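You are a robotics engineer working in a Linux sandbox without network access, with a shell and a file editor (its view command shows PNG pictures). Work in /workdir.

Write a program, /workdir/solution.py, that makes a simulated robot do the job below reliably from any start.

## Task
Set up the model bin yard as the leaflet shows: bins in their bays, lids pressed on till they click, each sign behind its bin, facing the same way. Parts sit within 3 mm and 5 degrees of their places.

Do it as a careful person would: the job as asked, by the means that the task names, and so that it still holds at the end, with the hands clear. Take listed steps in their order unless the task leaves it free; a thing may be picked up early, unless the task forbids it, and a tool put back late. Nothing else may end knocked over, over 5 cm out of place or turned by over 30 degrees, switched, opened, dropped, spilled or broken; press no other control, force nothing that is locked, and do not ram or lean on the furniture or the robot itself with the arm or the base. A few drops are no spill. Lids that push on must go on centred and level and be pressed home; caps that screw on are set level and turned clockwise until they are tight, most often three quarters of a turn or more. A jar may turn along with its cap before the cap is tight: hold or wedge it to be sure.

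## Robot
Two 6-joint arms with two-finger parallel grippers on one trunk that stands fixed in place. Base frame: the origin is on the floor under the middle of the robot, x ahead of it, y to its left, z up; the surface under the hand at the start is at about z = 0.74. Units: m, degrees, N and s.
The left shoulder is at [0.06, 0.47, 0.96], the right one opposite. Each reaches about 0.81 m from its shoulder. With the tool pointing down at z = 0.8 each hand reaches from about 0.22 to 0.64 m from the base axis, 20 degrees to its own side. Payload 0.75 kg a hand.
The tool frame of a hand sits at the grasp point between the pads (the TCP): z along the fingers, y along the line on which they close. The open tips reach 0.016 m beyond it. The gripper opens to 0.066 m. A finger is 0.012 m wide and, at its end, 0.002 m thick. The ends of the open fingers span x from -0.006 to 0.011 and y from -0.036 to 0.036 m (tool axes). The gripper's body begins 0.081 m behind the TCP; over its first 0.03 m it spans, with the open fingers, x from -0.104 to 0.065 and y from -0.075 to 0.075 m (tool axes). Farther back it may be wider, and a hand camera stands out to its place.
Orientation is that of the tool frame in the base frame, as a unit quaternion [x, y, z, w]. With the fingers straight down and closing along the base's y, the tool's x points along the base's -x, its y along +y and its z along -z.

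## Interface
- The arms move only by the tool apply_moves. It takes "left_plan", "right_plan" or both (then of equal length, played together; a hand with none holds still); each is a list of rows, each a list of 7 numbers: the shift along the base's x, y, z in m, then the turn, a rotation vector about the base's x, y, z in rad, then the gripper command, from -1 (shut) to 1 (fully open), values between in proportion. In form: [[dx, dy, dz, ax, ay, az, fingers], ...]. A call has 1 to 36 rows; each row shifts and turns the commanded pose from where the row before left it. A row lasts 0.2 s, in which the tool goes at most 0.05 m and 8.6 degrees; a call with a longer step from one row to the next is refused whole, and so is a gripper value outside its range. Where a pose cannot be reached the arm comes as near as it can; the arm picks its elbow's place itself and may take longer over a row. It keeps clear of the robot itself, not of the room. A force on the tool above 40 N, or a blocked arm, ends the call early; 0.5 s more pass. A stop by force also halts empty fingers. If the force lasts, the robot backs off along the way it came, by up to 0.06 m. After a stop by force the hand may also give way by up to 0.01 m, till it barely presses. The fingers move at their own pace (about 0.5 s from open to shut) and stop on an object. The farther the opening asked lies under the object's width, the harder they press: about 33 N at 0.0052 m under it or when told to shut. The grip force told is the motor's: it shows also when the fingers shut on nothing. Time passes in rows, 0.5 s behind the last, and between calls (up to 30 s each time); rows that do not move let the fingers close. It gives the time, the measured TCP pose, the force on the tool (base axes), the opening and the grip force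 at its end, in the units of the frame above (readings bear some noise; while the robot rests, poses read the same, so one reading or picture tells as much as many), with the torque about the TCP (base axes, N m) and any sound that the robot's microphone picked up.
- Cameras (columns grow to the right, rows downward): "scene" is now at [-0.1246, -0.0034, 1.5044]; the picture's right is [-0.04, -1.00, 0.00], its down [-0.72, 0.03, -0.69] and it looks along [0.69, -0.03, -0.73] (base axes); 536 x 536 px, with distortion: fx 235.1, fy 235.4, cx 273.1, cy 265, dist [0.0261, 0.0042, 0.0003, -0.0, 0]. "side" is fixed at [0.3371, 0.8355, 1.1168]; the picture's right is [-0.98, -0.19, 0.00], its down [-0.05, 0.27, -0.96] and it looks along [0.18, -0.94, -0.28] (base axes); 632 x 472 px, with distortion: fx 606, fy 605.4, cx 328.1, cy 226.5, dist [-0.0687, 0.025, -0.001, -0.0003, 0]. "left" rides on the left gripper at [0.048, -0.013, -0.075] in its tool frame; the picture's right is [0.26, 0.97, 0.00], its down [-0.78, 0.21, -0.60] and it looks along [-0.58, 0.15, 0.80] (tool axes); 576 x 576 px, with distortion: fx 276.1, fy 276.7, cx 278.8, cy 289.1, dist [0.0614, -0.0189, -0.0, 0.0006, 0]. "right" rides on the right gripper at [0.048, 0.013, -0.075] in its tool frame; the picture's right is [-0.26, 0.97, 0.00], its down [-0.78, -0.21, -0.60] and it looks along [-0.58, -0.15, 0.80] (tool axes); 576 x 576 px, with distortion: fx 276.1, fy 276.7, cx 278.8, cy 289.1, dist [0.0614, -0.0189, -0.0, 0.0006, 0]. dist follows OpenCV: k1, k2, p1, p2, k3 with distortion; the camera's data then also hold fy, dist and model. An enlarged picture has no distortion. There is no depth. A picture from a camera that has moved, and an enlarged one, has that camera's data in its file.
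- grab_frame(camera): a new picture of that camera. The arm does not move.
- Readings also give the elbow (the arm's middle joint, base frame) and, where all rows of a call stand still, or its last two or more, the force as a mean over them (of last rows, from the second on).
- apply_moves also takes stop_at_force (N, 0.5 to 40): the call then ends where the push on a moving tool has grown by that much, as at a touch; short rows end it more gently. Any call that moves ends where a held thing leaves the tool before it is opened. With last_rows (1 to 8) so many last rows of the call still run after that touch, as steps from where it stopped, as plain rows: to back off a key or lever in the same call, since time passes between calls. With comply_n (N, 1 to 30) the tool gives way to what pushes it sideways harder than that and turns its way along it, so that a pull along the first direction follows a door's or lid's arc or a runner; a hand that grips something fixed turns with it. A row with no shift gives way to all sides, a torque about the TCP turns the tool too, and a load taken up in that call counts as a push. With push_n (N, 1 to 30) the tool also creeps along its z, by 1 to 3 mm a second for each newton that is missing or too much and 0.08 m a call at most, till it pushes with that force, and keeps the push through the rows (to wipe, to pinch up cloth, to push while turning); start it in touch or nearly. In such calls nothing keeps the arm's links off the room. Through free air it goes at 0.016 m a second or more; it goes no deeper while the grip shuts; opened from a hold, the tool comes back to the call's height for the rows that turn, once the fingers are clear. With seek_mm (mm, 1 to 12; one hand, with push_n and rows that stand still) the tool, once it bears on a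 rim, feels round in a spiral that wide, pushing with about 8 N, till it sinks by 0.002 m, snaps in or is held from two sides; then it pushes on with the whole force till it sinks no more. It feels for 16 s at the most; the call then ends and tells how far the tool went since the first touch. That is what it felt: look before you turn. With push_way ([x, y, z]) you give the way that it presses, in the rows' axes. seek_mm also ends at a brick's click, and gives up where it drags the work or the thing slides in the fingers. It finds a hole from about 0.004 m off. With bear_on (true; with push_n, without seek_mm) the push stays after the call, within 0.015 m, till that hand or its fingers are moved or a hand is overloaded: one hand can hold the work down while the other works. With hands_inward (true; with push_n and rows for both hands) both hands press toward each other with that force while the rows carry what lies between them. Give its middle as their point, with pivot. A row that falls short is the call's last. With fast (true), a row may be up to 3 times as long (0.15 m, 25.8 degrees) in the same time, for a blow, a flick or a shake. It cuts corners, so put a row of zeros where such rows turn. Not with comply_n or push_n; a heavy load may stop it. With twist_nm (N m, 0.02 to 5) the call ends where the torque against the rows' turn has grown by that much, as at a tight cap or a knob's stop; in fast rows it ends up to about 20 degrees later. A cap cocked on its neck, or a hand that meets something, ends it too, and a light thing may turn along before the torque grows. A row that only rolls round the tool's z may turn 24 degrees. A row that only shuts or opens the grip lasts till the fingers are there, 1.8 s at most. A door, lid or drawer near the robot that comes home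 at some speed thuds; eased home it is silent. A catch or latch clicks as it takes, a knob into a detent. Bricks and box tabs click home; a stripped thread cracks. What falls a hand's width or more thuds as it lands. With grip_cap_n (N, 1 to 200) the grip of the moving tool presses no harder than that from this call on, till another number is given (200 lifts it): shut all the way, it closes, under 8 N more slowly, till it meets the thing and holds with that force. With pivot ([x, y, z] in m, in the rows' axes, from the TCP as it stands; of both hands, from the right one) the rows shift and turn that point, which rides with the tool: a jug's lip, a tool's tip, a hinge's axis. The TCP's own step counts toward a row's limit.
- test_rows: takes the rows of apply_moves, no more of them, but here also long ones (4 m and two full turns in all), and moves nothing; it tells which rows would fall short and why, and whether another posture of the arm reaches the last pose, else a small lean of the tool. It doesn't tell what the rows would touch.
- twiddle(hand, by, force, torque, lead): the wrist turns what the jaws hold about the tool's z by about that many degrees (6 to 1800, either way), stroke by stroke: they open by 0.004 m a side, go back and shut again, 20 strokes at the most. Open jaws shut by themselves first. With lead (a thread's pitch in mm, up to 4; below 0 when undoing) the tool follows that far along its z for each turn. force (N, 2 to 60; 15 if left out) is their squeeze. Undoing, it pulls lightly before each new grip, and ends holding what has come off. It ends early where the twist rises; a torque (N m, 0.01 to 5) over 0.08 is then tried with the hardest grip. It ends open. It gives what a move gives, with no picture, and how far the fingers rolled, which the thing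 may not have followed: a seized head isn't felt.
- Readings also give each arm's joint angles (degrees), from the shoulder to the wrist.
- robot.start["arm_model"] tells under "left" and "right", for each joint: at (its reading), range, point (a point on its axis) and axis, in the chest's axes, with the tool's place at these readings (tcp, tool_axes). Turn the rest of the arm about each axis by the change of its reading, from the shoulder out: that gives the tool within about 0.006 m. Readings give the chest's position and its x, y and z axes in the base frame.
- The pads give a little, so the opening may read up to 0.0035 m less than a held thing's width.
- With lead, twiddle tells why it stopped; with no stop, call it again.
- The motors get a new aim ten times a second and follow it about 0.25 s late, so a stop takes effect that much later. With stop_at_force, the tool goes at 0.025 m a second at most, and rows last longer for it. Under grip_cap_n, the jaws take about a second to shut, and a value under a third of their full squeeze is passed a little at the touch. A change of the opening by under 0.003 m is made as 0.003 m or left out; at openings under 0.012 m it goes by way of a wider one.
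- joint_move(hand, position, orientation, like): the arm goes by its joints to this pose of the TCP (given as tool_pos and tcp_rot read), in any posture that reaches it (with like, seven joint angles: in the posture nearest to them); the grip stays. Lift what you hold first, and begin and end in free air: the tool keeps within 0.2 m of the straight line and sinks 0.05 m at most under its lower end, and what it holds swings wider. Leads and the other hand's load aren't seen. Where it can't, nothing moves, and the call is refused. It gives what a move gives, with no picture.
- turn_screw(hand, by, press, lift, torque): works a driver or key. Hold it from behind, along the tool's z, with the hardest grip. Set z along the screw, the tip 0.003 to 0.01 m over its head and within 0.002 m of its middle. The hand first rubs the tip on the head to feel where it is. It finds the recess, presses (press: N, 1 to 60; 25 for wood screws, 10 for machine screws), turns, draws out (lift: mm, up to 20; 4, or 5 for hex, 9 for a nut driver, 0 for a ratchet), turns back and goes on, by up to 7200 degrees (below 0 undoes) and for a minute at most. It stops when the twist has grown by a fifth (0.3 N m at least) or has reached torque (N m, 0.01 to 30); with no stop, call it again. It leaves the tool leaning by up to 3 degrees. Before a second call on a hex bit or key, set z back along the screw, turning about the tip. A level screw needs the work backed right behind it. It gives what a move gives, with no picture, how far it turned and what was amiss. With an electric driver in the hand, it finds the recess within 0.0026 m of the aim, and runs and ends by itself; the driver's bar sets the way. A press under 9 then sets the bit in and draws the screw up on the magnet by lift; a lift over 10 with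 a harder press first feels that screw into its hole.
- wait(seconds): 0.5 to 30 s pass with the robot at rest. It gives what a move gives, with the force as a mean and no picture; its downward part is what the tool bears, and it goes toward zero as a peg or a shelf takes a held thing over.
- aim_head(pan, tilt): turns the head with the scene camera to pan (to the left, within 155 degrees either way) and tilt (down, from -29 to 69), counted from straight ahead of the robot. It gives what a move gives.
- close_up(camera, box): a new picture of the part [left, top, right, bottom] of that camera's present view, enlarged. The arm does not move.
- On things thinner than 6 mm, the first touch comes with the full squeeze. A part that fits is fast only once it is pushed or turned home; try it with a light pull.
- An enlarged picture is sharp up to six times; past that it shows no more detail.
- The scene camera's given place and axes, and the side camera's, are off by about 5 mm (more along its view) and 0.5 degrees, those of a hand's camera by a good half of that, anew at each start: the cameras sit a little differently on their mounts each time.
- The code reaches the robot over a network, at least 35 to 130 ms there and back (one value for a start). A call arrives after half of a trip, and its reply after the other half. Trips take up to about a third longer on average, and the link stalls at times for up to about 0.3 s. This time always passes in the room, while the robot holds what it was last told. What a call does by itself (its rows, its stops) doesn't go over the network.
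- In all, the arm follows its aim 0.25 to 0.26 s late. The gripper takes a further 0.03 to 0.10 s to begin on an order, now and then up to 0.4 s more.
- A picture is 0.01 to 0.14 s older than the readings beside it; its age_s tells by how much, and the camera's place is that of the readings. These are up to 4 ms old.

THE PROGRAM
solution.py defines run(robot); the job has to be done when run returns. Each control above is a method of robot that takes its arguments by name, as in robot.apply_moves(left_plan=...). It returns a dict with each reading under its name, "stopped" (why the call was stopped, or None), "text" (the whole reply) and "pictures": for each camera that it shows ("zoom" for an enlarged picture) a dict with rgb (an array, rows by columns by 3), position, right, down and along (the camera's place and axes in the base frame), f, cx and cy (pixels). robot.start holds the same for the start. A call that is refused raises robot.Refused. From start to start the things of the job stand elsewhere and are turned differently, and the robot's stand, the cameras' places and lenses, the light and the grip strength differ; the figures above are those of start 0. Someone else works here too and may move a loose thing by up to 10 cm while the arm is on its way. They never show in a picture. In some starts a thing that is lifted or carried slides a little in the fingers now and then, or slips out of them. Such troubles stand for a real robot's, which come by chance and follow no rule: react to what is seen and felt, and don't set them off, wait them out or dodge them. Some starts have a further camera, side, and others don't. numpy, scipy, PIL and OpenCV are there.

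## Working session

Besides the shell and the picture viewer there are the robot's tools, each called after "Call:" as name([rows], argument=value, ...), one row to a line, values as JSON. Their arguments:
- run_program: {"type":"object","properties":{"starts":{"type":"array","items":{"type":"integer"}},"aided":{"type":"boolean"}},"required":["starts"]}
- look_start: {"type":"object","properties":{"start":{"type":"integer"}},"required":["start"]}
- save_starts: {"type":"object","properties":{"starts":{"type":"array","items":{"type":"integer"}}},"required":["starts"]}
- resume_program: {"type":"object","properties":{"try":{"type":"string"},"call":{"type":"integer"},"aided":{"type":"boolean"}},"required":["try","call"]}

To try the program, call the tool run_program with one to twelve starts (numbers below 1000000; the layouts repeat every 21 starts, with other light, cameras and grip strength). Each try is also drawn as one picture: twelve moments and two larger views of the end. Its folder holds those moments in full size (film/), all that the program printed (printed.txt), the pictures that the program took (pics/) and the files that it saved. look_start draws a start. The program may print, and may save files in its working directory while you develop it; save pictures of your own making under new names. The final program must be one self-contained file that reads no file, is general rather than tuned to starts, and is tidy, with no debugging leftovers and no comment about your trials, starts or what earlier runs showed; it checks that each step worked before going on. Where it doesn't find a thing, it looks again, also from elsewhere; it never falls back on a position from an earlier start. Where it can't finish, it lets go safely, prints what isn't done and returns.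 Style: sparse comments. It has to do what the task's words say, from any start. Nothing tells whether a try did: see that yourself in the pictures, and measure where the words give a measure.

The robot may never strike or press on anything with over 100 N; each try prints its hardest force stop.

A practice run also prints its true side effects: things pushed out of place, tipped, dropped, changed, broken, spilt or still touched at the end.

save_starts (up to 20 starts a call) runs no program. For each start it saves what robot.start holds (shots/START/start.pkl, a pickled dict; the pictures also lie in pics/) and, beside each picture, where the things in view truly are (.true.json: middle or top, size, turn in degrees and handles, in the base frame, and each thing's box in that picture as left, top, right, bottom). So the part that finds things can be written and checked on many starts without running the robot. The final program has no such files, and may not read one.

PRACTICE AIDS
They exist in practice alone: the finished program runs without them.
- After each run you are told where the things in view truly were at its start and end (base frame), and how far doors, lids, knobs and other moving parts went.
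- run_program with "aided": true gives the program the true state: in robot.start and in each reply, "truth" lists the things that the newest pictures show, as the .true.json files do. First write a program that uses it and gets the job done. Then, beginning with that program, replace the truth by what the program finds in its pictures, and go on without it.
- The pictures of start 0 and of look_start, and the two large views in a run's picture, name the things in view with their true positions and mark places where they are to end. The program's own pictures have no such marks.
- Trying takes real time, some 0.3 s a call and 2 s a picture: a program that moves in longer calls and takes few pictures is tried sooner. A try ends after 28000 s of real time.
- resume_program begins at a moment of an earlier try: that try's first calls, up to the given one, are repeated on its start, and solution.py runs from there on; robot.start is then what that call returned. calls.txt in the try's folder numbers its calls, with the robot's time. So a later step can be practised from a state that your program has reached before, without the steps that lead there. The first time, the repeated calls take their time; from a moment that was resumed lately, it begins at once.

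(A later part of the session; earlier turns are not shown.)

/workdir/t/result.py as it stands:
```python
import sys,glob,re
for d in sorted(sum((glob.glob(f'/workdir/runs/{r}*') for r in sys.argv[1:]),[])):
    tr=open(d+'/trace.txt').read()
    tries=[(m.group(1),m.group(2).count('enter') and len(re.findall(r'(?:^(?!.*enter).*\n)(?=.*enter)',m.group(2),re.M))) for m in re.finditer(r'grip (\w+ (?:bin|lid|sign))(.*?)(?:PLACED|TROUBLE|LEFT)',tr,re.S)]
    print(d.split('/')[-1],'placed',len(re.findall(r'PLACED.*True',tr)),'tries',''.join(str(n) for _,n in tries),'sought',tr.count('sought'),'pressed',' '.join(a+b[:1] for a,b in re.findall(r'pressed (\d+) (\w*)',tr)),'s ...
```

Call:
run_program(starts=[260,281,252,253,254,255,256,257])

```text
start 260: the program ran to its end; ended at 690 s after 457 calls; force stops 2, the hardest at 40 N; side effects: none; picture: runs/030_start260/film.png
truly, at the start (base frame, m): bin yard base middle [0.529, -0.143, 0.76], turned 20.0 degrees; blue model bin middle [0.648, 0.252, 0.786], turned 118.0 degrees; apple core sign middle [0.69, -0.352, 0.815], turned -90.0 degrees; yellow model bin middle [0.562, 0.257, 0.786], turned 156.0 degrees; cracked cup sign middle [0.63, -0.452, 0.815], turned -90.0 degrees; red model bin middle [0.656, 0.135, 0.786], turned 16.0 degrees; light bulb sign middle [0.63, -0.352, 0.815], turned -90.0 degrees; green model bin middle [0.538, 0.128, 0.786], turned -108.0 degrees; bottle sign middle [0.69, -0.452, 0.815], turned -90.0 degrees; blue bin lid middle [0.486, -0.452, 0.76], turned -90.0 degrees; yellow bin lid middle [0.573, -0.452, 0.76], turned -90.0 degrees; red bin lid middle [0.486, -0.352, 0.76], turned -90.0 degrees; green bin lid middle [0.565, -0.361, 0.76], turned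 -2.0 degrees; model bin board middle [0.596, 0.176, 0.744], turned -98.0 degrees; lid and sign board middle [0.585, -0.402, 0.755], turned -90.0 degrees
truly, at the end (base frame, m): bin yard base middle [0.327, -0.135, 0.76], turned -91.0 degrees; blue model bin middle [0.315, -0.012, 0.787], turned -91.0 degrees; apple core sign middle [0.387, -0.014, 0.825], turned -91.0 degrees; yellow model bin middle [0.314, -0.094, 0.787], turned -91.0 degrees; cracked cup sign middle [0.386, -0.095, 0.825], turned -91.0 degrees; red model bin middle [0.312, -0.176, 0.787], turned -91.0 degrees; light bulb sign middle [0.384, -0.178, 0.825], turned -91.0 degrees; green model bin middle [0.31, -0.258, 0.787], turned -92.0 degrees; bottle sign middle [0.382, -0.259, 0.825], turned -91.0 degrees; blue bin lid middle [0.311, -0.012, 0.833], turned -91.0 degrees; yellow bin lid middle [0.31, -0.094, 0.833], turned -89.0 degrees; red bin lid middle [0.308, -0.176, 0.833], turned -90.0 degrees; green bin lid middle [0.306, -0.258, 0.833], turned -91.0 degrees; green two-by-four brick middle [0.451, 0.65, 0.752], turned 91.0 degrees; blue two-by-two brick middle [0.511, 0.633, 0.752], turned -92.0 degrees; lid and sign board middle [0.584, -0.402, 0.755], turned -90.0 degrees
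The bin yard is set up.

start 281: the program ran to its end; ended at 791 s after 313 calls; force stops 0; side effects: none; picture: runs/030_start281/film.png
truly, at the start (base frame, m): bin yard base middle [0.529, -0.143, 0.76], turned 20.0 degrees; blue model bin middle [0.648, 0.252, 0.786], turned 118.0 degrees; apple core sign middle [0.69, -0.352, 0.815], turned -90.0 degrees; yellow model bin middle [0.562, 0.257, 0.786], turned 156.0 degrees; cracked cup sign middle [0.63, -0.452, 0.815], turned -90.0 degrees; red model bin middle [0.656, 0.135, 0.786], turned 16.0 degrees; light bulb sign middle [0.63, -0.352, 0.815], turned -90.0 degrees; green model bin middle [0.538, 0.128, 0.786], turned -108.0 degrees; bottle sign middle [0.69, -0.452, 0.815], turned -90.0 degrees; blue bin lid middle [0.486, -0.452, 0.76], turned -90.0 degrees; yellow bin lid middle [0.573, -0.452, 0.76], turned -90.0 degrees; red bin lid middle [0.486, -0.352, 0.76], turned -90.0 degrees; green bin lid middle [0.565, -0.361, 0.76], turned -2.0 degrees; model bin board middle [0.596, 0.176, 0.744], turned -98.0 degrees; lid and sign board middle [0.585, -0.402, 0.755], turned -90.0 degrees
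truly, at the end (base frame, m): bin yard base middle [0.321, 0.141, 0.76], turned -85.0 degrees; blue model bin middle [0.298, 0.263, 0.787], turned -85.0 degrees; apple core sign middle [0.69, -0.352, 0.815], turned -90.0 degrees; yellow model bin middle [0.305, 0.18, 0.787], turned -85.0 degrees; cracked cup sign middle [0.63, -0.452, 0.815], turned -90.0 degrees; red model bin middle [0.586, 0.062, 0.771], turned -96.0 degrees; light bulb sign middle [0.63, -0.352, 0.815], turned -90.0 degrees; green model bin middle [0.316, 0.018, 0.787], turned -85.0 degrees; bottle sign middle [0.69, -0.452, 0.815], turned -90.0 degrees; blue bin lid middle [0.486, -0.452, 0.76], turned -90.0 degrees; yellow bin lid middle [0.573, -0.452, 0.76], turned -90.0 degrees; red bin lid middle [0.486, -0.352, 0.76], turned -90.0 degrees; green bin lid middle [0.565, -0.361, 0.76], turned -2.0 degrees; green two-by-four brick middle [0.451, 0.65, 0.752], turned 91.0 degrees; blue two-by-two brick middle [0.511, 0.633, 0.752], turned -92.0 degrees; lid and sign board middle [0.585, -0.402, 0.755], turned -90.0 degrees
the red bin slipped out
the red bin cannot be taken
the red bin cannot be taken
the red bin cannot be taken
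the red bin cannot be taken
the red bin cannot be taken
the red bin cannot be taken
the red bin cannot be taken
the red bin cannot be taken
the red bin cannot be taken
the red bin cannot be taken
the red bin cannot be taken
the red bin cannot be taken
the red bin cannot be taken
Not done: red bin, blue lid, yellow lid, red lid, green lid, blue sign, yellow sign, red sign, green sign

start 252: the program ran to its end; ended at 644 s after 449 calls; force stops 1, the hardest at 40 N; side effects: none; picture: runs/030_start252/film.png
truly, at the start (base frame, m): bin yard base middle [0.506, -0.038, 0.76], turned 4.0 degrees; blue model bin middle [0.632, 0.317, 0.786], turned -90.0 degrees; apple core sign middle [0.682, -0.295, 0.815], turned -93.0 degrees; yellow model bin middle [0.52, 0.329, 0.786], turned -178.0 degrees; cracked cup sign middle [0.616, -0.391, 0.815], turned -93.0 degrees; red model bin middle [0.633, 0.233, 0.786], turned -163.0 degrees; light bulb sign middle [0.622, -0.291, 0.815], turned -93.0 degrees; green model bin middle [0.49, 0.226, 0.786], turned -162.0 degrees; bottle sign middle [0.676, -0.395, 0.815], turned -93.0 degrees; blue bin lid middle [0.457, -0.38, 0.76], turned -97.0 degrees; yellow bin lid middle [0.541, -0.371, 0.76], turned 2.0 degrees; red bin lid middle [0.479, -0.283, 0.76], turned -93.0 degrees; green bin lid middle [0.565, -0.288, 0.76], turned -93.0 degrees; model bin board middle [0.566, 0.27, 0.744], turned -98.0 degrees; lid and sign board middle [0.574, -0.339, 0.755], turned -93.0 degrees
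truly, at the end (base frame, m): bin yard base middle [0.329, -0.148, 0.76], turned -91.0 degrees; blue model bin middle [0.318, -0.025, 0.787], turned -92.0 degrees; apple core sign middle [0.39, -0.027, 0.825], turned -91.0 degrees; yellow model bin middle [0.315, -0.106, 0.787], turned -91.0 degrees; cracked cup sign middle [0.388, -0.109, 0.825], turned -92.0 degrees; red model bin middle [0.313, -0.189, 0.787], turned -92.0 degrees; light bulb sign middle [0.386, -0.191, 0.825], turned -91.0 degrees; green model bin middle [0.311, -0.27, 0.787], turned -91.0 degrees; bottle sign middle [0.384, -0.273, 0.825], turned -92.0 degrees; blue bin lid middle [0.314, -0.025, 0.833], turned -92.0 degrees; yellow bin lid middle [0.311, -0.106, 0.833], turned -91.0 degrees; red bin lid middle [0.309, -0.188, 0.833], turned -92.0 degrees; green bin lid middle [0.307, -0.27, 0.833], turned -91.0 degrees; green two-by-four brick middle [0.451, 0.7, 0.752], turned 91.0 degrees; blue two-by-two brick middle [0.511, 0.683, 0.752], turned -92.0 degrees; lid and sign board middle [0.572, -0.339, 0.755], turned -93.0 degrees
The bin yard is set up.

start 253: the program ran to its end; ended at 669 s after 461 calls; force stops 0; side effects: none; picture: runs/030_start253/film.png
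truly, at the start (base frame, m): bin yard base middle [0.558, -0.085, 0.76], turned -87.0 degrees; blue model bin middle [0.634, 0.297, 0.786], turned 83.0 degrees; apple core sign middle [0.69, -0.352, 0.815], turned -90.0 degrees; yellow model bin middle [0.542, 0.297, 0.786], turned -176.0 degrees; cracked cup sign middle [0.63, -0.452, 0.815], turned -90.0 degrees; red model bin middle [0.64, 0.184, 0.786], turned -1.0 degrees; light bulb sign middle [0.63, -0.352, 0.815], turned -90.0 degrees; green model bin middle [0.525, 0.204, 0.786], turned 110.0 degrees; bottle sign middle [0.69, -0.452, 0.815], turned -90.0 degrees; blue bin lid middle [0.469, -0.452, 0.76], turned -120.0 degrees; yellow bin lid middle [0.573, -0.452, 0.76], turned -90.0 degrees; red bin lid middle [0.486, -0.352, 0.76], turned -90.0 degrees; green bin lid middle [0.56, -0.371, 0.76], turned -17.0 degrees; lid and sign board middle [0.585, -0.402, 0.755], turned -90.0 degrees
truly, at the end (base frame, m): bin yard base middle [0.336, -0.14, 0.76], turned -92.0 degrees; blue model bin middle [0.326, -0.017, 0.787], turned -92.0 degrees; apple core sign middle [0.397, -0.019, 0.825], turned -92.0 degrees; yellow model bin middle [0.322, -0.099, 0.787], turned -92.0 degrees; cracked cup sign middle [0.395, -0.101, 0.825], turned -92.0 degrees; red model bin middle [0.321, -0.18, 0.787], turned -92.0 degrees; light bulb sign middle [0.392, -0.183, 0.825], turned -92.0 degrees; green model bin middle [0.319, -0.263, 0.787], turned -92.0 degrees; bottle sign middle [0.39, -0.265, 0.825], turned -91.0 degrees; blue bin lid middle [0.322, -0.017, 0.833], turned -92.0 degrees; yellow bin lid middle [0.318, -0.099, 0.833], turned -91.0 degrees; red bin lid middle [0.317, -0.18, 0.833], turned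 -94.0 degrees; green bin lid middle [0.315, -0.263, 0.833], turned -92.0 degrees; green two-by-four brick middle [0.451, 0.65, 0.752], turned 91.0 degrees; blue two-by-two brick middle [0.511, 0.633, 0.752], turned -92.0 degrees; lid and sign board middle [0.582, -0.402, 0.755], turned -90.0 degrees
the base slipped out
The bin yard is set up.

start 254: the program ran to its end; ended at 637 s after 454 calls; force stops 0; side effects: none; picture: runs/030_start254/film.png
truly, at the start (base frame, m): bin yard base middle [0.499, 0.06, 0.76], turned -32.0 degrees; blue model bin middle [0.613, 0.43, 0.786], turned -69.0 degrees; apple core sign middle [0.688, -0.193, 0.815], turned -90.0 degrees; yellow model bin middle [0.51, 0.419, 0.786], turned 124.0 degrees; cracked cup sign middle [0.628, -0.293, 0.815], turned -90.0 degrees; red model bin middle [0.633, 0.325, 0.786], turned 18.0 degrees; light bulb sign middle [0.628, -0.193, 0.815], turned -90.0 degrees; green model bin middle [0.531, 0.296, 0.786], turned -87.0 degrees; bottle sign middle [0.688, -0.293, 0.815], turned -90.0 degrees; blue bin lid middle [0.484, -0.292, 0.76], turned -90.0 degrees; yellow bin lid middle [0.571, -0.292, 0.76], turned -90.0 degrees; red bin lid middle [0.485, -0.192, 0.76], turned -90.0 degrees; green bin lid middle [0.572, -0.192, 0.76], turned -90.0 degrees; model bin board middle [0.568, 0.362, 0.744], turned -77.0 degrees
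truly, at the end (base frame, m): bin yard base middle [0.336, -0.142, 0.76], turned -91.0 degrees; blue model bin middle [0.324, -0.02, 0.787], turned -91.0 degrees; apple core sign middle [0.396, -0.02, 0.825], turned -91.0 degrees; yellow model bin middle [0.322, -0.101, 0.787], turned -91.0 degrees; cracked cup sign middle [0.395, -0.102, 0.825], turned -91.0 degrees; red model bin middle [0.322, -0.182, 0.787], turned -91.0 degrees; light bulb sign middle [0.393, -0.184, 0.825], turned -91.0 degrees; green model bin middle [0.32, -0.264, 0.787], turned -91.0 degrees; bottle sign middle [0.392, -0.266, 0.825], turned -91.0 degrees; blue bin lid middle [0.32, -0.019, 0.833], turned -91.0 degrees; yellow bin lid middle [0.318, -0.101, 0.833], turned -91.0 degrees; red bin lid middle [0.318, -0.182, 0.833], turned -91.0 degrees; green bin lid middle [0.316, -0.264, 0.833], turned -91.0 degrees; model bin board middle [0.568, 0.362, 0.744], turned -77.0 degrees
The bin yard is set up.

start 255: the program ran to its end; ended at 643 s after 466 calls; force stops 0; side effects: none; picture: runs/030_start255/film.png
truly, at the start (base frame, m): bin yard base middle [0.602, -0.091, 0.76], turned -93.0 degrees; blue model bin middle [0.642, 0.304, 0.786], turned -81.0 degrees; apple core sign middle [0.69, -0.349, 0.815], turned -90.0 degrees; yellow model bin middle [0.529, 0.298, 0.786], turned -169.0 degrees; cracked cup sign middle [0.629, -0.449, 0.815], turned -90.0 degrees; red model bin middle [0.622, 0.186, 0.786], turned 112.0 degrees; light bulb sign middle [0.63, -0.349, 0.815], turned -90.0 degrees; green model bin middle [0.533, 0.192, 0.786], turned -99.0 degrees; bottle sign middle [0.689, -0.449, 0.815], turned -90.0 degrees; blue bin lid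 middle [0.471, -0.439, 0.76], turned -134.0 degrees; yellow bin lid middle [0.573, -0.449, 0.76], turned -90.0 degrees; red bin lid middle [0.486, -0.349, 0.76], turned -90.0 degrees; green bin lid middle [0.573, -0.349, 0.76], turned -90.0 degrees; lid and sign board middle [0.584, -0.399, 0.755], turned -90.0 degrees; model bin board middle [0.584, 0.248, 0.744], turned -89.0 degrees
truly, at the end (base frame, m): bin yard base middle [0.337, -0.136, 0.76], turned -89.0 degrees; blue model bin middle [0.32, -0.014, 0.787], turned -89.0 degrees; apple core sign middle [0.393, -0.012, 0.825], turned -89.0 degrees; yellow model bin middle [0.322, -0.096, 0.787], turned -89.0 degrees; cracked cup sign middle [0.394, -0.094, 0.825], turned -89.0 degrees; red model bin middle [0.324, -0.178, 0.787], turned -89.0 degrees; light bulb sign middle [0.396, -0.176, 0.825], turned -89.0 degrees; green model bin middle [0.325, -0.259, 0.787], turned -90.0 degrees; bottle sign middle [0.398, -0.258, 0.825], turned -89.0 degrees; blue bin lid middle [0.316, -0.014, 0.833], turned -89.0 degrees; yellow bin lid middle [0.318, -0.096, 0.833], turned -89.0 degrees; red bin lid middle [0.32, -0.178, 0.833], turned -88.0 degrees; green bin lid middle [0.321, -0.259, 0.833], turned -89.0 degrees; green two-by-four brick middle [0.451, 0.65, 0.752], turned 91.0 degrees; blue two-by-two brick middle [0.511, 0.633, 0.752], turned -92.0 degrees; black two-by-four building plate middle [0.583, 0.619, 0.745], turned -89.0 degrees
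The bin yard is set up.

start 256: the program ran to its end; ended at 709 s after 487 calls; force stops 0; side effects: none; picture: runs/030_start256/film.png
truly, at the start (base frame, m): bin yard base middle [0.558, -0.04, 0.76], turned 57.0 degrees; blue model bin middle [0.638, 0.36, 0.786], turned -75.0 degrees; apple core sign middle [0.69, -0.302, 0.815], turned -90.0 degrees; yellow model bin middle [0.526, 0.342, 0.786], turned -163.0 degrees; cracked cup sign middle [0.63, -0.402, 0.815], turned -90.0 degrees; red model bin middle [0.647, 0.254, 0.786], turned 12.0 degrees; light bulb sign middle [0.63, -0.302, 0.815], turned -90.0 degrees; green model bin middle [0.542, 0.236, 0.786], turned -93.0 degrees; bottle sign middle [0.69, -0.402, 0.815], turned -90.0 degrees; blue bin lid middle [0.486, -0.402, 0.76], turned -90.0 degrees; yellow bin lid middle [0.573, -0.402, 0.76], turned -90.0 degrees; red bin lid middle [0.486, -0.302, 0.76], turned -90.0 degrees; green bin lid middle [0.573, -0.302, 0.76], turned -90.0 degrees; model bin board middle [0.586, 0.298, 0.744], turned -83.0 degrees; lid and sign board middle [0.585, -0.352, 0.755], turned -90.0 degrees
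truly, at the end (base frame, m): bin yard base middle [0.33, -0.136, 0.76], turned -90.0 degrees; blue model bin middle [0.315, -0.012, 0.787], turned -90.0 degrees; apple core sign middle [0.388, -0.012, 0.825], turned -90.0 degrees; yellow model bin middle [0.315, -0.095, 0.787], turned -90.0 degrees; cracked cup sign middle [0.388, -0.094, 0.825], turned -90.0 degrees; red model bin middle [0.316, -0.177, 0.787], turned -90.0 degrees; light bulb sign middle [0.388, -0.176, 0.825], turned -90.0 degrees; green model bin middle [0.316, -0.259, 0.787], turned -89.0 degrees; bottle sign middle [0.389, -0.259, 0.825], turned -90.0 degrees; blue bin lid middle [0.311, -0.012, 0.833], turned -90.0 degrees; yellow bin lid middle [0.311, -0.095, 0.833], turned -89.0 degrees; red bin lid middle [0.312, -0.177, 0.833], turned -90.0 degrees; green bin lid middle [0.312, -0.259, 0.833], turned -89.0 degrees; green two-by-four brick middle [0.451, 0.7, 0.752], turned 91.0 degrees; blue two-by-two brick middle [0.511, 0.683, 0.752], turned -92.0 degrees; lid and sign board middle [0.584, -0.352, 0.755], turned -90.0 degrees
The bin yard is set up.

start 257: the program ran to its end; ended at 687 s after 467 calls; force stops 0; side effects: none; picture: runs/030_start257/film.png
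truly, at the start (base frame, m): bin yard base middle [0.499, -0.047, 0.76], turned -49.0 degrees; blue model bin middle [0.642, 0.35, 0.786], turned -123.0 degrees; apple core sign middle [0.69, -0.302, 0.815], turned -90.0 degrees; yellow model bin middle [0.557, 0.324, 0.786], turned 173.0 degrees; cracked cup sign middle [0.63, -0.402, 0.815], turned -90.0 degrees; red model bin middle [0.636, 0.234, 0.786], turned 6.0 degrees; light bulb sign middle [0.63, -0.302, 0.815], turned -90.0 degrees; green model bin middle [0.532, 0.208, 0.786], turned 157.0 degrees; bottle sign middle [0.69, -0.402, 0.815], turned -90.0 degrees; blue bin lid middle [0.486, -0.402, 0.76], turned -90.0 degrees; yellow bin lid middle [0.582, -0.387, 0.76], turned -7.0 degrees; red bin lid middle [0.486, -0.302, 0.76], turned -90.0 degrees; green bin lid middle [0.573, -0.302, 0.76], turned -90.0 degrees; model bin board middle [0.581, 0.284, 0.744], turned -89.0 degrees; lid and sign board middle [0.585, -0.352, 0.755], turned -90.0 degrees
truly, at the end (base frame, m): bin yard base middle [0.334, -0.145, 0.76], turned -92.0 degrees; blue model bin middle [0.324, -0.021, 0.787], turned -92.0 degrees; apple core sign middle [0.396, -0.024, 0.825], turned -91.0 degrees; yellow model bin middle [0.322, -0.104, 0.787], turned -91.0 degrees; cracked cup sign middle [0.393, -0.106, 0.825], turned -91.0 degrees; red model bin middle [0.319, -0.185, 0.787], turned -91.0 degrees; light bulb sign middle [0.391, -0.187, 0.825], turned -92.0 degrees; green model bin middle [0.316, -0.267, 0.787], turned -91.0 degrees; bottle sign middle [0.389, -0.27, 0.825], turned -92.0 degrees; blue bin lid middle [0.32, -0.021, 0.833], turned -91.0 degrees; yellow bin lid middle [0.318, -0.104, 0.833], turned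 -91.0 degrees; red bin lid middle [0.315, -0.185, 0.833], turned -91.0 degrees; green bin lid middle [0.312, -0.267, 0.833], turned -91.0 degrees; green two-by-four brick middle [0.451, 0.7, 0.752], turned 91.0 degrees; blue two-by-two brick middle [0.511, 0.683, 0.752], turned -92.0 degrees; lid and sign board middle [0.585, -0.352, 0.755], turned -90.0 degrees
The bin yard is set up.
```

```bash
cd /workdir && ./py t/result.py 030 | cut -c1-200; awk '/TAKE red bin/{f=1} f{print} /cannot be taken/{exit}' runs/030_start281/trace.txt | grep -v "     ->\|check " | cut -c1-170; ls runs/030_start281/film; ls runs/030_start281/pics | grep png | sed -n 60,100p | tr '\n' ' '
```

```text
030_start252 placed 12 tries 111112113111 sought 0 pressed 18s 18s 18s 18s slides 3 ['[449 644s] cpu 89 MB 300']
030_start253 placed 12 tries 111131111123 sought 0 pressed 18s 18s 18s slides 4 ['[31 50s] TROUBLE the base slipped out', '[461 669s] cpu 89 MB 306']
030_start254 placed 12 tries 111111112212 sought 0 pressed 18s 18s 18s 18s slides 2 ['[454 637s] cpu 81 MB 306']
030_start255 placed 12 tries 111111111113 sought 0 pressed 18s 18s 18s 18s slides 4 ['[466 643s] cpu 93 MB 306']
030_start256 placed 12 tries 411111112111 sought 0 pressed 18s 18s 18s 18s slides 4 ['[487 709s] cpu 98 MB 306']
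030_start257 placed 12 tries 111111112141 sought 0 pressed 18s 18s 18s 18s slides 3 ['[467 687s] cpu 91 MB 306']
030_start260 placed 12 tries 111111111112 sought 0 pressed 18 24s 18s 18s 18 24s slides 5 ['[457 690s] cpu 101 MB 306']
030_start281 placed 3 tries 1110 sought 0 pressed  slides 4 ['[193 308s] TROUBLE the red bin slipped out ', '[202 319s] TROUBLE the red bin cannot be taken ', '[211 358s] TROUBLE the red bin cannot be
[182 290s] TAKE red bin True 0.5877059337541404 [ 0.226 -0.574 -0.787] 0.049666666666666665
[185 296s]    red bin 0.75 135 0.87 [-3.4  0.6  1.4  0.6  0.3 -0.3]
[185 296s]    red bin 0.66 123 0.84 [-0.9 -2.6  0.3 -0.9 -0.6 -1.8]
[185 296s]    red bin 0.76 117 0.84 [-2.7 -0.7  1.   0.2 -0.1 -1.1]
[185 296s]    red bin 0.7 117 0.87 [-1.1 -2.4  0.4 -1.  -0.4 -1.1]
[187 300s]    red bin 0.65 126 0.86 [ 0.3 -0.3 -0.2 -0.   0.  -0.3]
[187 300s]    red bin 0.56 114 0.83 [ 2.8 -2.6 -1.  -1.2 -1.2 -1.6]
[187 300s]    red bin 0.64 108 0.83 [ 1.  -1.2 -0.5 -0.2 -0.5 -0.6]
[187 300s]    red bin 0.59 107 0.86 [ 2.4 -2.4 -1.  -1.5 -0.7 -0.7]
[190 304s] grip red bin 0.0512 [-0.   1.1 -0.3  0.2 -0.2  0.1]
[192 306s]    red bin 0.71 180 0.87 [-2.1 -0.4 -0.2  1.7 -5.1 -0.1]
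[193 308s]    ! ['stopped in row 5 (left hand): the held thing left the tool; the commanded pose is now the measured one']
[193 308s] TROUBLE the red bin slipped out 
[200 315s] find base 0.88
[202 319s]   base left 0.95 401 [17.1 -8.6  0.1 -0.   0.  -1.1]
[202 319s] mend 0.8760217983651226 643 [-10.782   0.335   2.884  -0.052   0.166   1.113]
[202 319s] refit 0.0 
[202 319s] refit 0.9 
[202 319s] refit 0.91 
[202 319s] refit 0.88 
[202 319s] refit 0.54 
[202 319s] refit 0.31 
[202 319s] refit 0.29 
[202 319s] refit 0.35 
[202 319s] refit 0.31 
[202 319s] survey red bin 0.37 
[202 319s] survey green lid 0.92 
[202 319s] survey blue sign 0.71 
[202 319s] survey yellow sign 0.71 
[202 319s] survey red sign 0.85 
[202 319s] survey green sign 0.81 
[202 319s] survey red bin 0.63 
[202 319s] TROUBLE the red bin cannot be taken 
00_0s.png
01_41s.png
02_76s.png
03_115s.png
04_165s.png
05_235s.png
06_388s.png
07_498s.png
08_574s.png
09_642s.png
10_681s.png
11_791s.png
193_left.png 195_left.png 197_left.png 203_left.png 206_left.png 208_left.png 211_left.png 214_left.png 217_left.png 220_left.png 225_left.png 230_scene.png 231_zoom.png 232_zoom.png 233_zoom.png 235_left.png 240_scene.png 241_zoom.png 242_zoom.png 243_zoom.png 245_left.png 250_scene.png 251_zoom.png 252_zoom.png 253_zoom.png 255_left.png 260_scene.png 261_zoom.png 262_zoom.png 263_zoom.png 265_left.png 270_scene.png 271_zoom.png 272_zoom.png 273_zoom.png 275_left.png 280_scene.png 281_zoom.png 282_zoom.png 283_zoom.png 285_left.png 
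```

```bash
cd /workdir && ls && wc -l src/*.py && ls runs | tail -20
```

```text
__pycache__
build.py
cal.py
core.py
dbg.py
devlog.py
ed.py
explib.py
final.py
frload.py
hook_drop.py
kin.py
mont.py
pics
py
runs
shots
solution.py
src
start0
t
truthlib.py
wrapper.py
   98 src/a_geom.py
  269 src/b_vision.py
   96 src/c_fit.py
  146 src/d_parts.py
  190 src/e_arm.py
  140 src/f_find.py
  253 src/g_sight.py
  257 src/h_plan.py
  404 src/i_job.py
 1853 total
028_start155
028_start176
028_start197
028_start218
029_start100
029_start107
029_start114
029_start121
029_start134
029_start239
029_start240
029_start249
030_start252
030_start253
030_start254
030_start255
030_start256
030_start257
030_start260
030_start281
```

```bash
cd /workdir && cat src/h_plan.py
```

```text
# ---------------------------------------------------------------- planning

def clearance(tool, width, points, load=None, floor=TABLE):
    """Least distance of the hand, and of a load given as shape and pose in the hand, from the points and the floor."""
    bodies = [(HAND_BODY, tool), *fingers_at(tool, width)] + ([(load[0], tool @ load[1])] if load else [])
    return min(min(shape.distance(at(inv(T), points)), at(T, shape.V)[:, 2].min() - floor) for shape, T in bodies)


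def backed(tool, distance):
    return tool @ pose((0, 0, -distance))


def hold_at(point, heading, tilt, lean, depth=0.0):
    """The tool's pose with the pads on the point and the fingertips so far past it."""
    R = tool_turn(heading * DEG, tilt * DEG, lean * DEG)
    return pose(np.array(point) * MM - R @ (FINGERTIP - UP * depth * MM), R)


class Grasp:
    """A way to hold a thing, in the thing's own frame; closing, the fingers square it to themselves."""

    def __init__(self, point, heading, tilt, lean, depth, width, opening, cost, lift=0.0, twist=0):
        self.T = hold_at(point, heading + twist, tilt, lean, depth)
        self.in_hand = inv(hold_at(point, heading, tilt, 0, depth))
        self.width, self.opening, self.cost, self.lift = width * MM, opening * MM, cost, lift


def grasps(kind):
    tilts = range(-40, 41, 5)
    if kind == 'base':
        wall = [Grasp((x, WALL_Y, 23 + abs(tilt) / 15 + abs(lean) / 3), heading, tilt, lean, 0, 28, 46,
                      abs(x) / 30 + abs(tilt) / 15 + abs(lean) / 2 + 2 * (x * np.cos(heading * DEG) > 60), 0.045)
                for x in (-160, -140, -100, -60, -20, 20, 60, 100, 140, 160) for heading in (0, 180)
                for tilt in (-35, -20, 0, 15, 30, 40) for lean in (0, -8, 8, -16, 16)]
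        ribs = [Grasp((x, -25 + tilt * heading / 450, 11 + abs(tilt) / 15), heading, tilt, 0, 0, 39, 58,
                      3 + abs(x) / 30 + abs(tilt) / 15, 0.02)
                for x in (-82, 0, 82) for heading in (90, -90) for tilt in (-30, -15, 0, 15, 30, 40)]
        return wall + ribs
    # the steep tilts serve to right what has fallen over
    steep = [-135, -120, -90, -60, -52, -45, 45, 52, 60, 90, 120, 135]
    if kind == 'bin':
        # a hand set askew reaches farther
        askew = [(tilt, lean, 0) for tilt in [*tilts, *steep] for lean in range(-16, 17, 4)]
        askew += [(tilt, lean, twist) for tilt in (25, 30, 35, 40) for lean in range(-8, 9, 4) for twist in (-14, -8, 8, 14)]
        across = [Grasp((0, 0, 57 - max(0, abs(tilt) - 35) / 8), heading, tilt, lean, 6, 47 + np.hypot(lean, twist) / 6, 66,
                        abs(tilt - 10) / 8 + abs(lean) / 1.5 + abs(twist) / 2.5, twist=twist)
                  for heading in (90, -90) for tilt, lean, twist in askew]
        return across + [Grasp((0, 0, 42), heading, tilt, 0, 6, 48, 66, 12 + abs(tilt) / 8)
                         for heading in (0, 180) for tilt in steep if abs(tilt) > 50]
    if kind == 'lid':
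        bar = [Grasp((0, 0, 17.5 + abs(tilt) / 20), heading, tilt, lean, 4, *((29, 44) if heading % 180 else (11, 28)),
                     abs(tilt) / 6 + abs(lean))
               for heading in (0, 90, 180, 270) for tilt in tilts for lean in (0, -6, 6)]
        return bar + [Grasp((0, 0, 9), heading, tilt, 0, 3, 53, 66, 20)
                      for heading in (0, 90, 180, 270) for tilt in [*steep, 180]]
    # the more the hand tilts, the lower it has to hold a sign to keep the foot in view
    return [Grasp((0, 0, np.interp(tilt, (15, 32), (107, 94))), heading, tilt, lean, 6 if abs(tilt) < 45 else 1, 45, 62,
                  abs(tilt - 15) / 6 + np.clip(1.5 * (abs(tilt) - 32), 0, 18) + 1.5 * abs(lean) + 6 * (heading < 0))
            for heading in (90, -90) for tilt in [*tilts, 32, 37, *steep] for lean in (0, -5, 5)]


GRASPS = {kind: grasps(kind) for kind in ('base', 'bin', 'lid', 'sign')}


def floor_space(plan, bodies):
    """For each pixel of the plan view, the distance to what stands on the table besides these bodies."""
    _, s, v = cv2.split(plan.hsv)
    taken = ((s > 0.25) | (v < 0.4 * plan.white)).astype(np.uint8)
    own = np.zeros_like(taken)
    for shape, T in bodies:
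        cv2.fillConvexPoly(own, cv2.convexHull(plan.project(at(T, shape.V))[0].astype(np.int32)), 1)
    taken[cv2.dilate(own, np.ones((15, 15))) > 0] = 0
    taken = cv2.morphologyEx(taken, cv2.MORPH_OPEN, np.ones((7, 7)))
    return cv2.distanceTransform(1 - taken, cv2.DIST_L2, 5) * MM


def space_at(space, xy):
    cells = np.clip(np.round((FIELD[1] - xy) / MM).astype(int), 0, np.array(space.shape) - 1)
    return space[cells[..., 0], cells[..., 1]]


def slide_route(space, start, goal, farthest):
    """Poses on which the base slides from start to goal, well clear of other things."""
    axes = [goal[0, 3] + np.arange(-6, 40) * 0.01, goal[1, 3] + np.arange(-45, 46) * 0.01, yaw_of(goal) + np.arange(72) * 5 * DEG]
    axes[1] = axes[1][np.abs(axes[1]) < 0.3]
    places = np.stack(np.meshgrid(axes[0], axes[1], indexing='ij'), -1)
    corners = ring(336, 144, 0) * MM
    rim = np.vstack([np.linspace(a, b, int(norm(b - a) / 0.012)) for a, b in zip(corners, np.roll(corners, 1, 0))])
    room = []
    for yaw in axes[2]:
        xy = places[:, :, None] + (rim @ rz(yaw).T)[:, :2]
        room.append(np.minimum(space_at(space, xy), farthest - xy[..., 0]).min(-1))
    toll = 1 + 60 * np.exp(-np.maximum(np.stack(room, -1), -0.02) / 0.008)
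    toll[[0, -1]] = toll[:, [0, -1]] = 1e6
    ids = np.arange(toll.size, dtype=np.int32).reshape(toll.shape)
    steps = np.array(list(itertools.product((-1, 0, 1), repeat=3))[:13])
    ends = np.stack([np.roll(ids, step, (0, 1, 2)).ravel() for step in steps], 1)
    cost = toll.ravel()[ends]
    cost += toll.reshape(-1, 1)
    cost *= np.linalg.norm(steps * [1, 1, 1.3], axis=1)
    links = csr_matrix((cost.ravel(), ends.ravel(), len(steps) * np.arange(ids.size + 1, dtype=np.int32)))

    def cell(T):
        offs = axes[0] - T[0, 3], axes[1] - T[1, 3], wrap(axes[2] - yaw_of(T))
        return ids[tuple(np.abs(off).argmin() for off in offs)]

    onward = dijkstra(links, False, cell(goal), True)[1]
    chain = [cell(start)]
    while onward[chain[-1]] >= 0:
        chain.append(onward[chain[-1]])
    route = np.array([axis[k] for axis, k in zip(axes, np.unravel_index(chain, ids.shape))]).T
    route = np.vstack([[*start[:2, 3], yaw_of(start)], route[1:-1], [*goal[:2, 3], yaw_of(goal)]])
    route[:, 2] = np.unwrap(route[:, 2])
    for _ in range(3):
        route[1:-1] = (route[:-2] + route[1:-1] + route[2:]) / 3
    return [flat(x, y, TABLE, yaw) for x, y, yaw in route]


def skids(grasp, route):
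    """How far the far side of the base may stray by each pose of the route, as it turns between the fingers."""
    lever = -at(grasp.T, FINGERTIP) * [1, 1, 0]
    way = lever / norm(lever)
    far = way / np.abs(way[:2] / [0.168, 0.072]).max()
    total = [0.0]
    for A, B in zip(route, route[1:]):
        step = at(inv(A) @ B, far) - far
        aside = abs(np.cross(way, step)[2]) + 0.5 * max(0, way @ step)
        twist = abs(gap(A, B)[5]) * max(0, 0.045 - grasp.lift) * 1.5
        total.append(total[-1] + twist + max(0, aside - norm(step) * 0.062 / norm(lever)))
    return np.array(total)


def pick_slide(arms, route, riders, points):
    """The arm and grasp that take the base farthest along the route, and how many poses far."""
    options = []
    for arm, grasp in itertools.product(arms, GRASPS['base']):
        if arm.margin(backed(route[0] @ grasp.T, 0.04)) < 2 * DEG:
            continue
        count, roll = 0, arm.joints(route[0] @ grasp.T)[5]
        for T, skid in zip(route, skids(grasp, route)):
            q = arm.joints(T @ grasp.T)
            if arm.leeway(q) < 2.5 * DEG or abs(q[5] - roll) > 1 or skid > 0.02:
                break
            count, roll = count + 1, q[5]
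        options.append((count + 8 * (count == len(route)) - grasp.cost, count, arm, grasp))
    best = None
    for merit, count, arm, grasp in sorted(options, key=lambda option: -option[0]):
        if best and merit < best[0]:
            break
        start = route[0] @ grasp.T
        if count < 2 or min(clearance(backed(start, d), grasp.opening, np.vstack([points, at(route[0], riders)]))
                            for d in (0, 0.03)) < 5 * MM:
            continue
        clear = next((k for k in range(1, count) if clearance(route[k] @ grasp.T, grasp.opening, points) < 0.009), count)
        merit = clear + 8 * (clear == len(route)) - grasp.cost
        if clear > 1 and (not best or merit > best[0]):
            best = merit, clear, arm, grasp
    if not best:
        raise Trouble('no hand can get at the base')
    return best[2], best[3], best[1]


def reach_for(arm, tool, rise):
    """The joints' leeway in degrees around a pose in which the hand takes or leaves a part."""
    if tool[2, 2] > -np.cos(62 * DEG):
        return -1
    return min(arm.margin(T) for T in (tool, backed(tool, 0.05), shifted(tool, UP * rise))) / DEG


def pick_grasp(arm, part, start, goals, points):
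    """Merit, grasp and goal of the best way for the arm to take the part from the start to one of the goals."""
    options = []
    for grasp in GRASPS[part.kind]:
        here = reach_for(arm, start @ grasp.T, 0.03)
        if here > 1.5:
            cost = grasp.cost + sum(8 * np.exp(-norm(gap(T, grasp.T)[3:]) / (20 * DEG)) for T in part.failed_holds)
            for goal in goals:
                there = reach_for(arm, goal @ inv(grasp.in_hand), 0.045)
                if there > 3:
                    options.append((min(here, 6) + min(there, 12) / 2 - cost - norm(gap(start, goal)[3:]), grasp, goal))
    best, rooms = (-np.inf, None, None), {}
    for merit, grasp, goal in sorted(options, key=lambda option: -option[0]):
        if merit + 12 < best[0]:
            break
        if grasp not in rooms:
            tool, floor = start @ grasp.T, min(part.foot(start), BOARD)
            rooms[grasp] = min(clearance(T, grasp.opening, points, floor=floor)
                               for T in (tool, backed(tool, 0.025), backed(tool, 0.05), shifted(tool, UP * 0.03)))
        if rooms[grasp] > 0.5 * MM:
            room = min(rooms[grasp], clearance(goal @ inv(grasp.in_hand), grasp.width + 0.01, points)) / MM
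            merit += min(room, 12) - 4 * max(0, 4 - room)
            if room > 0.5 and merit > best[0]:
                best = merit, grasp, goal
    return best


def free_spots(arm, space, points):
    """Up to three places on the bare table, well apart and within the arm's reach."""
    grid = np.array(list(itertools.product(np.arange(0.28, 0.62, 0.02), np.arange(-0.5, 0.51, 0.02))))
    room = np.minimum(space_at(space, grid), [np.linalg.norm(points[:, :2] - xy, axis=1).min() for xy in grid])
    merit = np.minimum(room, 0.1) - 0.15 * np.abs(np.linalg.norm(grid - arm.shoulder[:2], axis=1) - 0.43)
    spots = []
    for k in np.argsort(-merit):
        if len(spots) < 3 and room[k] > 0.06 and all(norm(grid[k] - xy) > 0.12 for xy in spots):
            spots.append(grid[k])
    return spots


def pick_stopover(arm, helpers, part, places, spots, points):
    """Arm, grasp and a pose on the table from which the part is better taken to its place."""
    rests = part.rests[1:] if part.kind == 'sign' else part.rests
    poses = [flat(*xy, TABLE, yaw * DEG) @ rest for xy in spots for rest in rests for yaw in range(0, 360, 45)]
    onward = [(pick_grasp(arm, part, T, places, points)[0], T) for T in poses]
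    choices = [[T for merit, T in onward if merit > least] for least in (10, 0, -np.inf)]
    choices += [[T for T in poses if lean_of(T) < lean_of(part.T) - 30 * DEG], poses]
    for goals, helper in itertools.product(choices, helpers):
        _, grasp, goal = pick_grasp(helper, part, part.T, goals, points)
        if grasp:
            return helper, grasp, goal
    raise Trouble(f'the {part.name} cannot be taken')


def pick_flight(arm, goal, points):
    """Postures that bring the hand to the goal, as low as is safe."""
    load = (arm.held.shape, arm.in_hand) if arm.held else None

    def room(T):
        return clearance(T, arm.width, points, load, TABLE + 0.02)

    ends = [(T[:3, 3], room(T)) for T in (arm.tool, goal)]
    best = (-np.inf, None)
    for height in (0, 0.87, 0.91, 0.95, 0.99, 1.03, 1.07):
        if height and height < min(arm.tool[2, 3], goal[2, 3]):
            continue
        via = [arm.raised(T, height) for T in (arm.tool, goal) if T[2, 3] < height]
        postures = arm.swing(via + [goal])
        spare = min(room(T) - min(0.028, *(near - 2 * MM + 0.3 * norm(T[:3, 3] - p) for p, near in ends))
                    for T in map(arm.true, postures))
        best = top([best, (spare, postures)])
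        if spare > 0:
            break
    return best[1]


def viewpoints(arm, target, height):
    """Reachable poses at that height in which the hand's camera faces the target, the most natural first."""
    toward = np.arctan2(*(target - arm.shoulder)[1::-1])
    found = []
    for swing, tilt in ((0, 0), (-55, 15), (55, 10), (0, -20), (0, 20), (-25, 20), (25, 20), (0, 35)):
        heading = toward + swing * DEG
        away = (height + 0.075 - target[2]) * np.tan((tilt + 28) * DEG) - 0.05
        T = pose((*(target - rz(heading)[:, 0] * away)[:2], height), tool_turn(heading, tilt * DEG))
        if arm.margin(T) > 4 * DEG:
            found.append(T)
    return found
```

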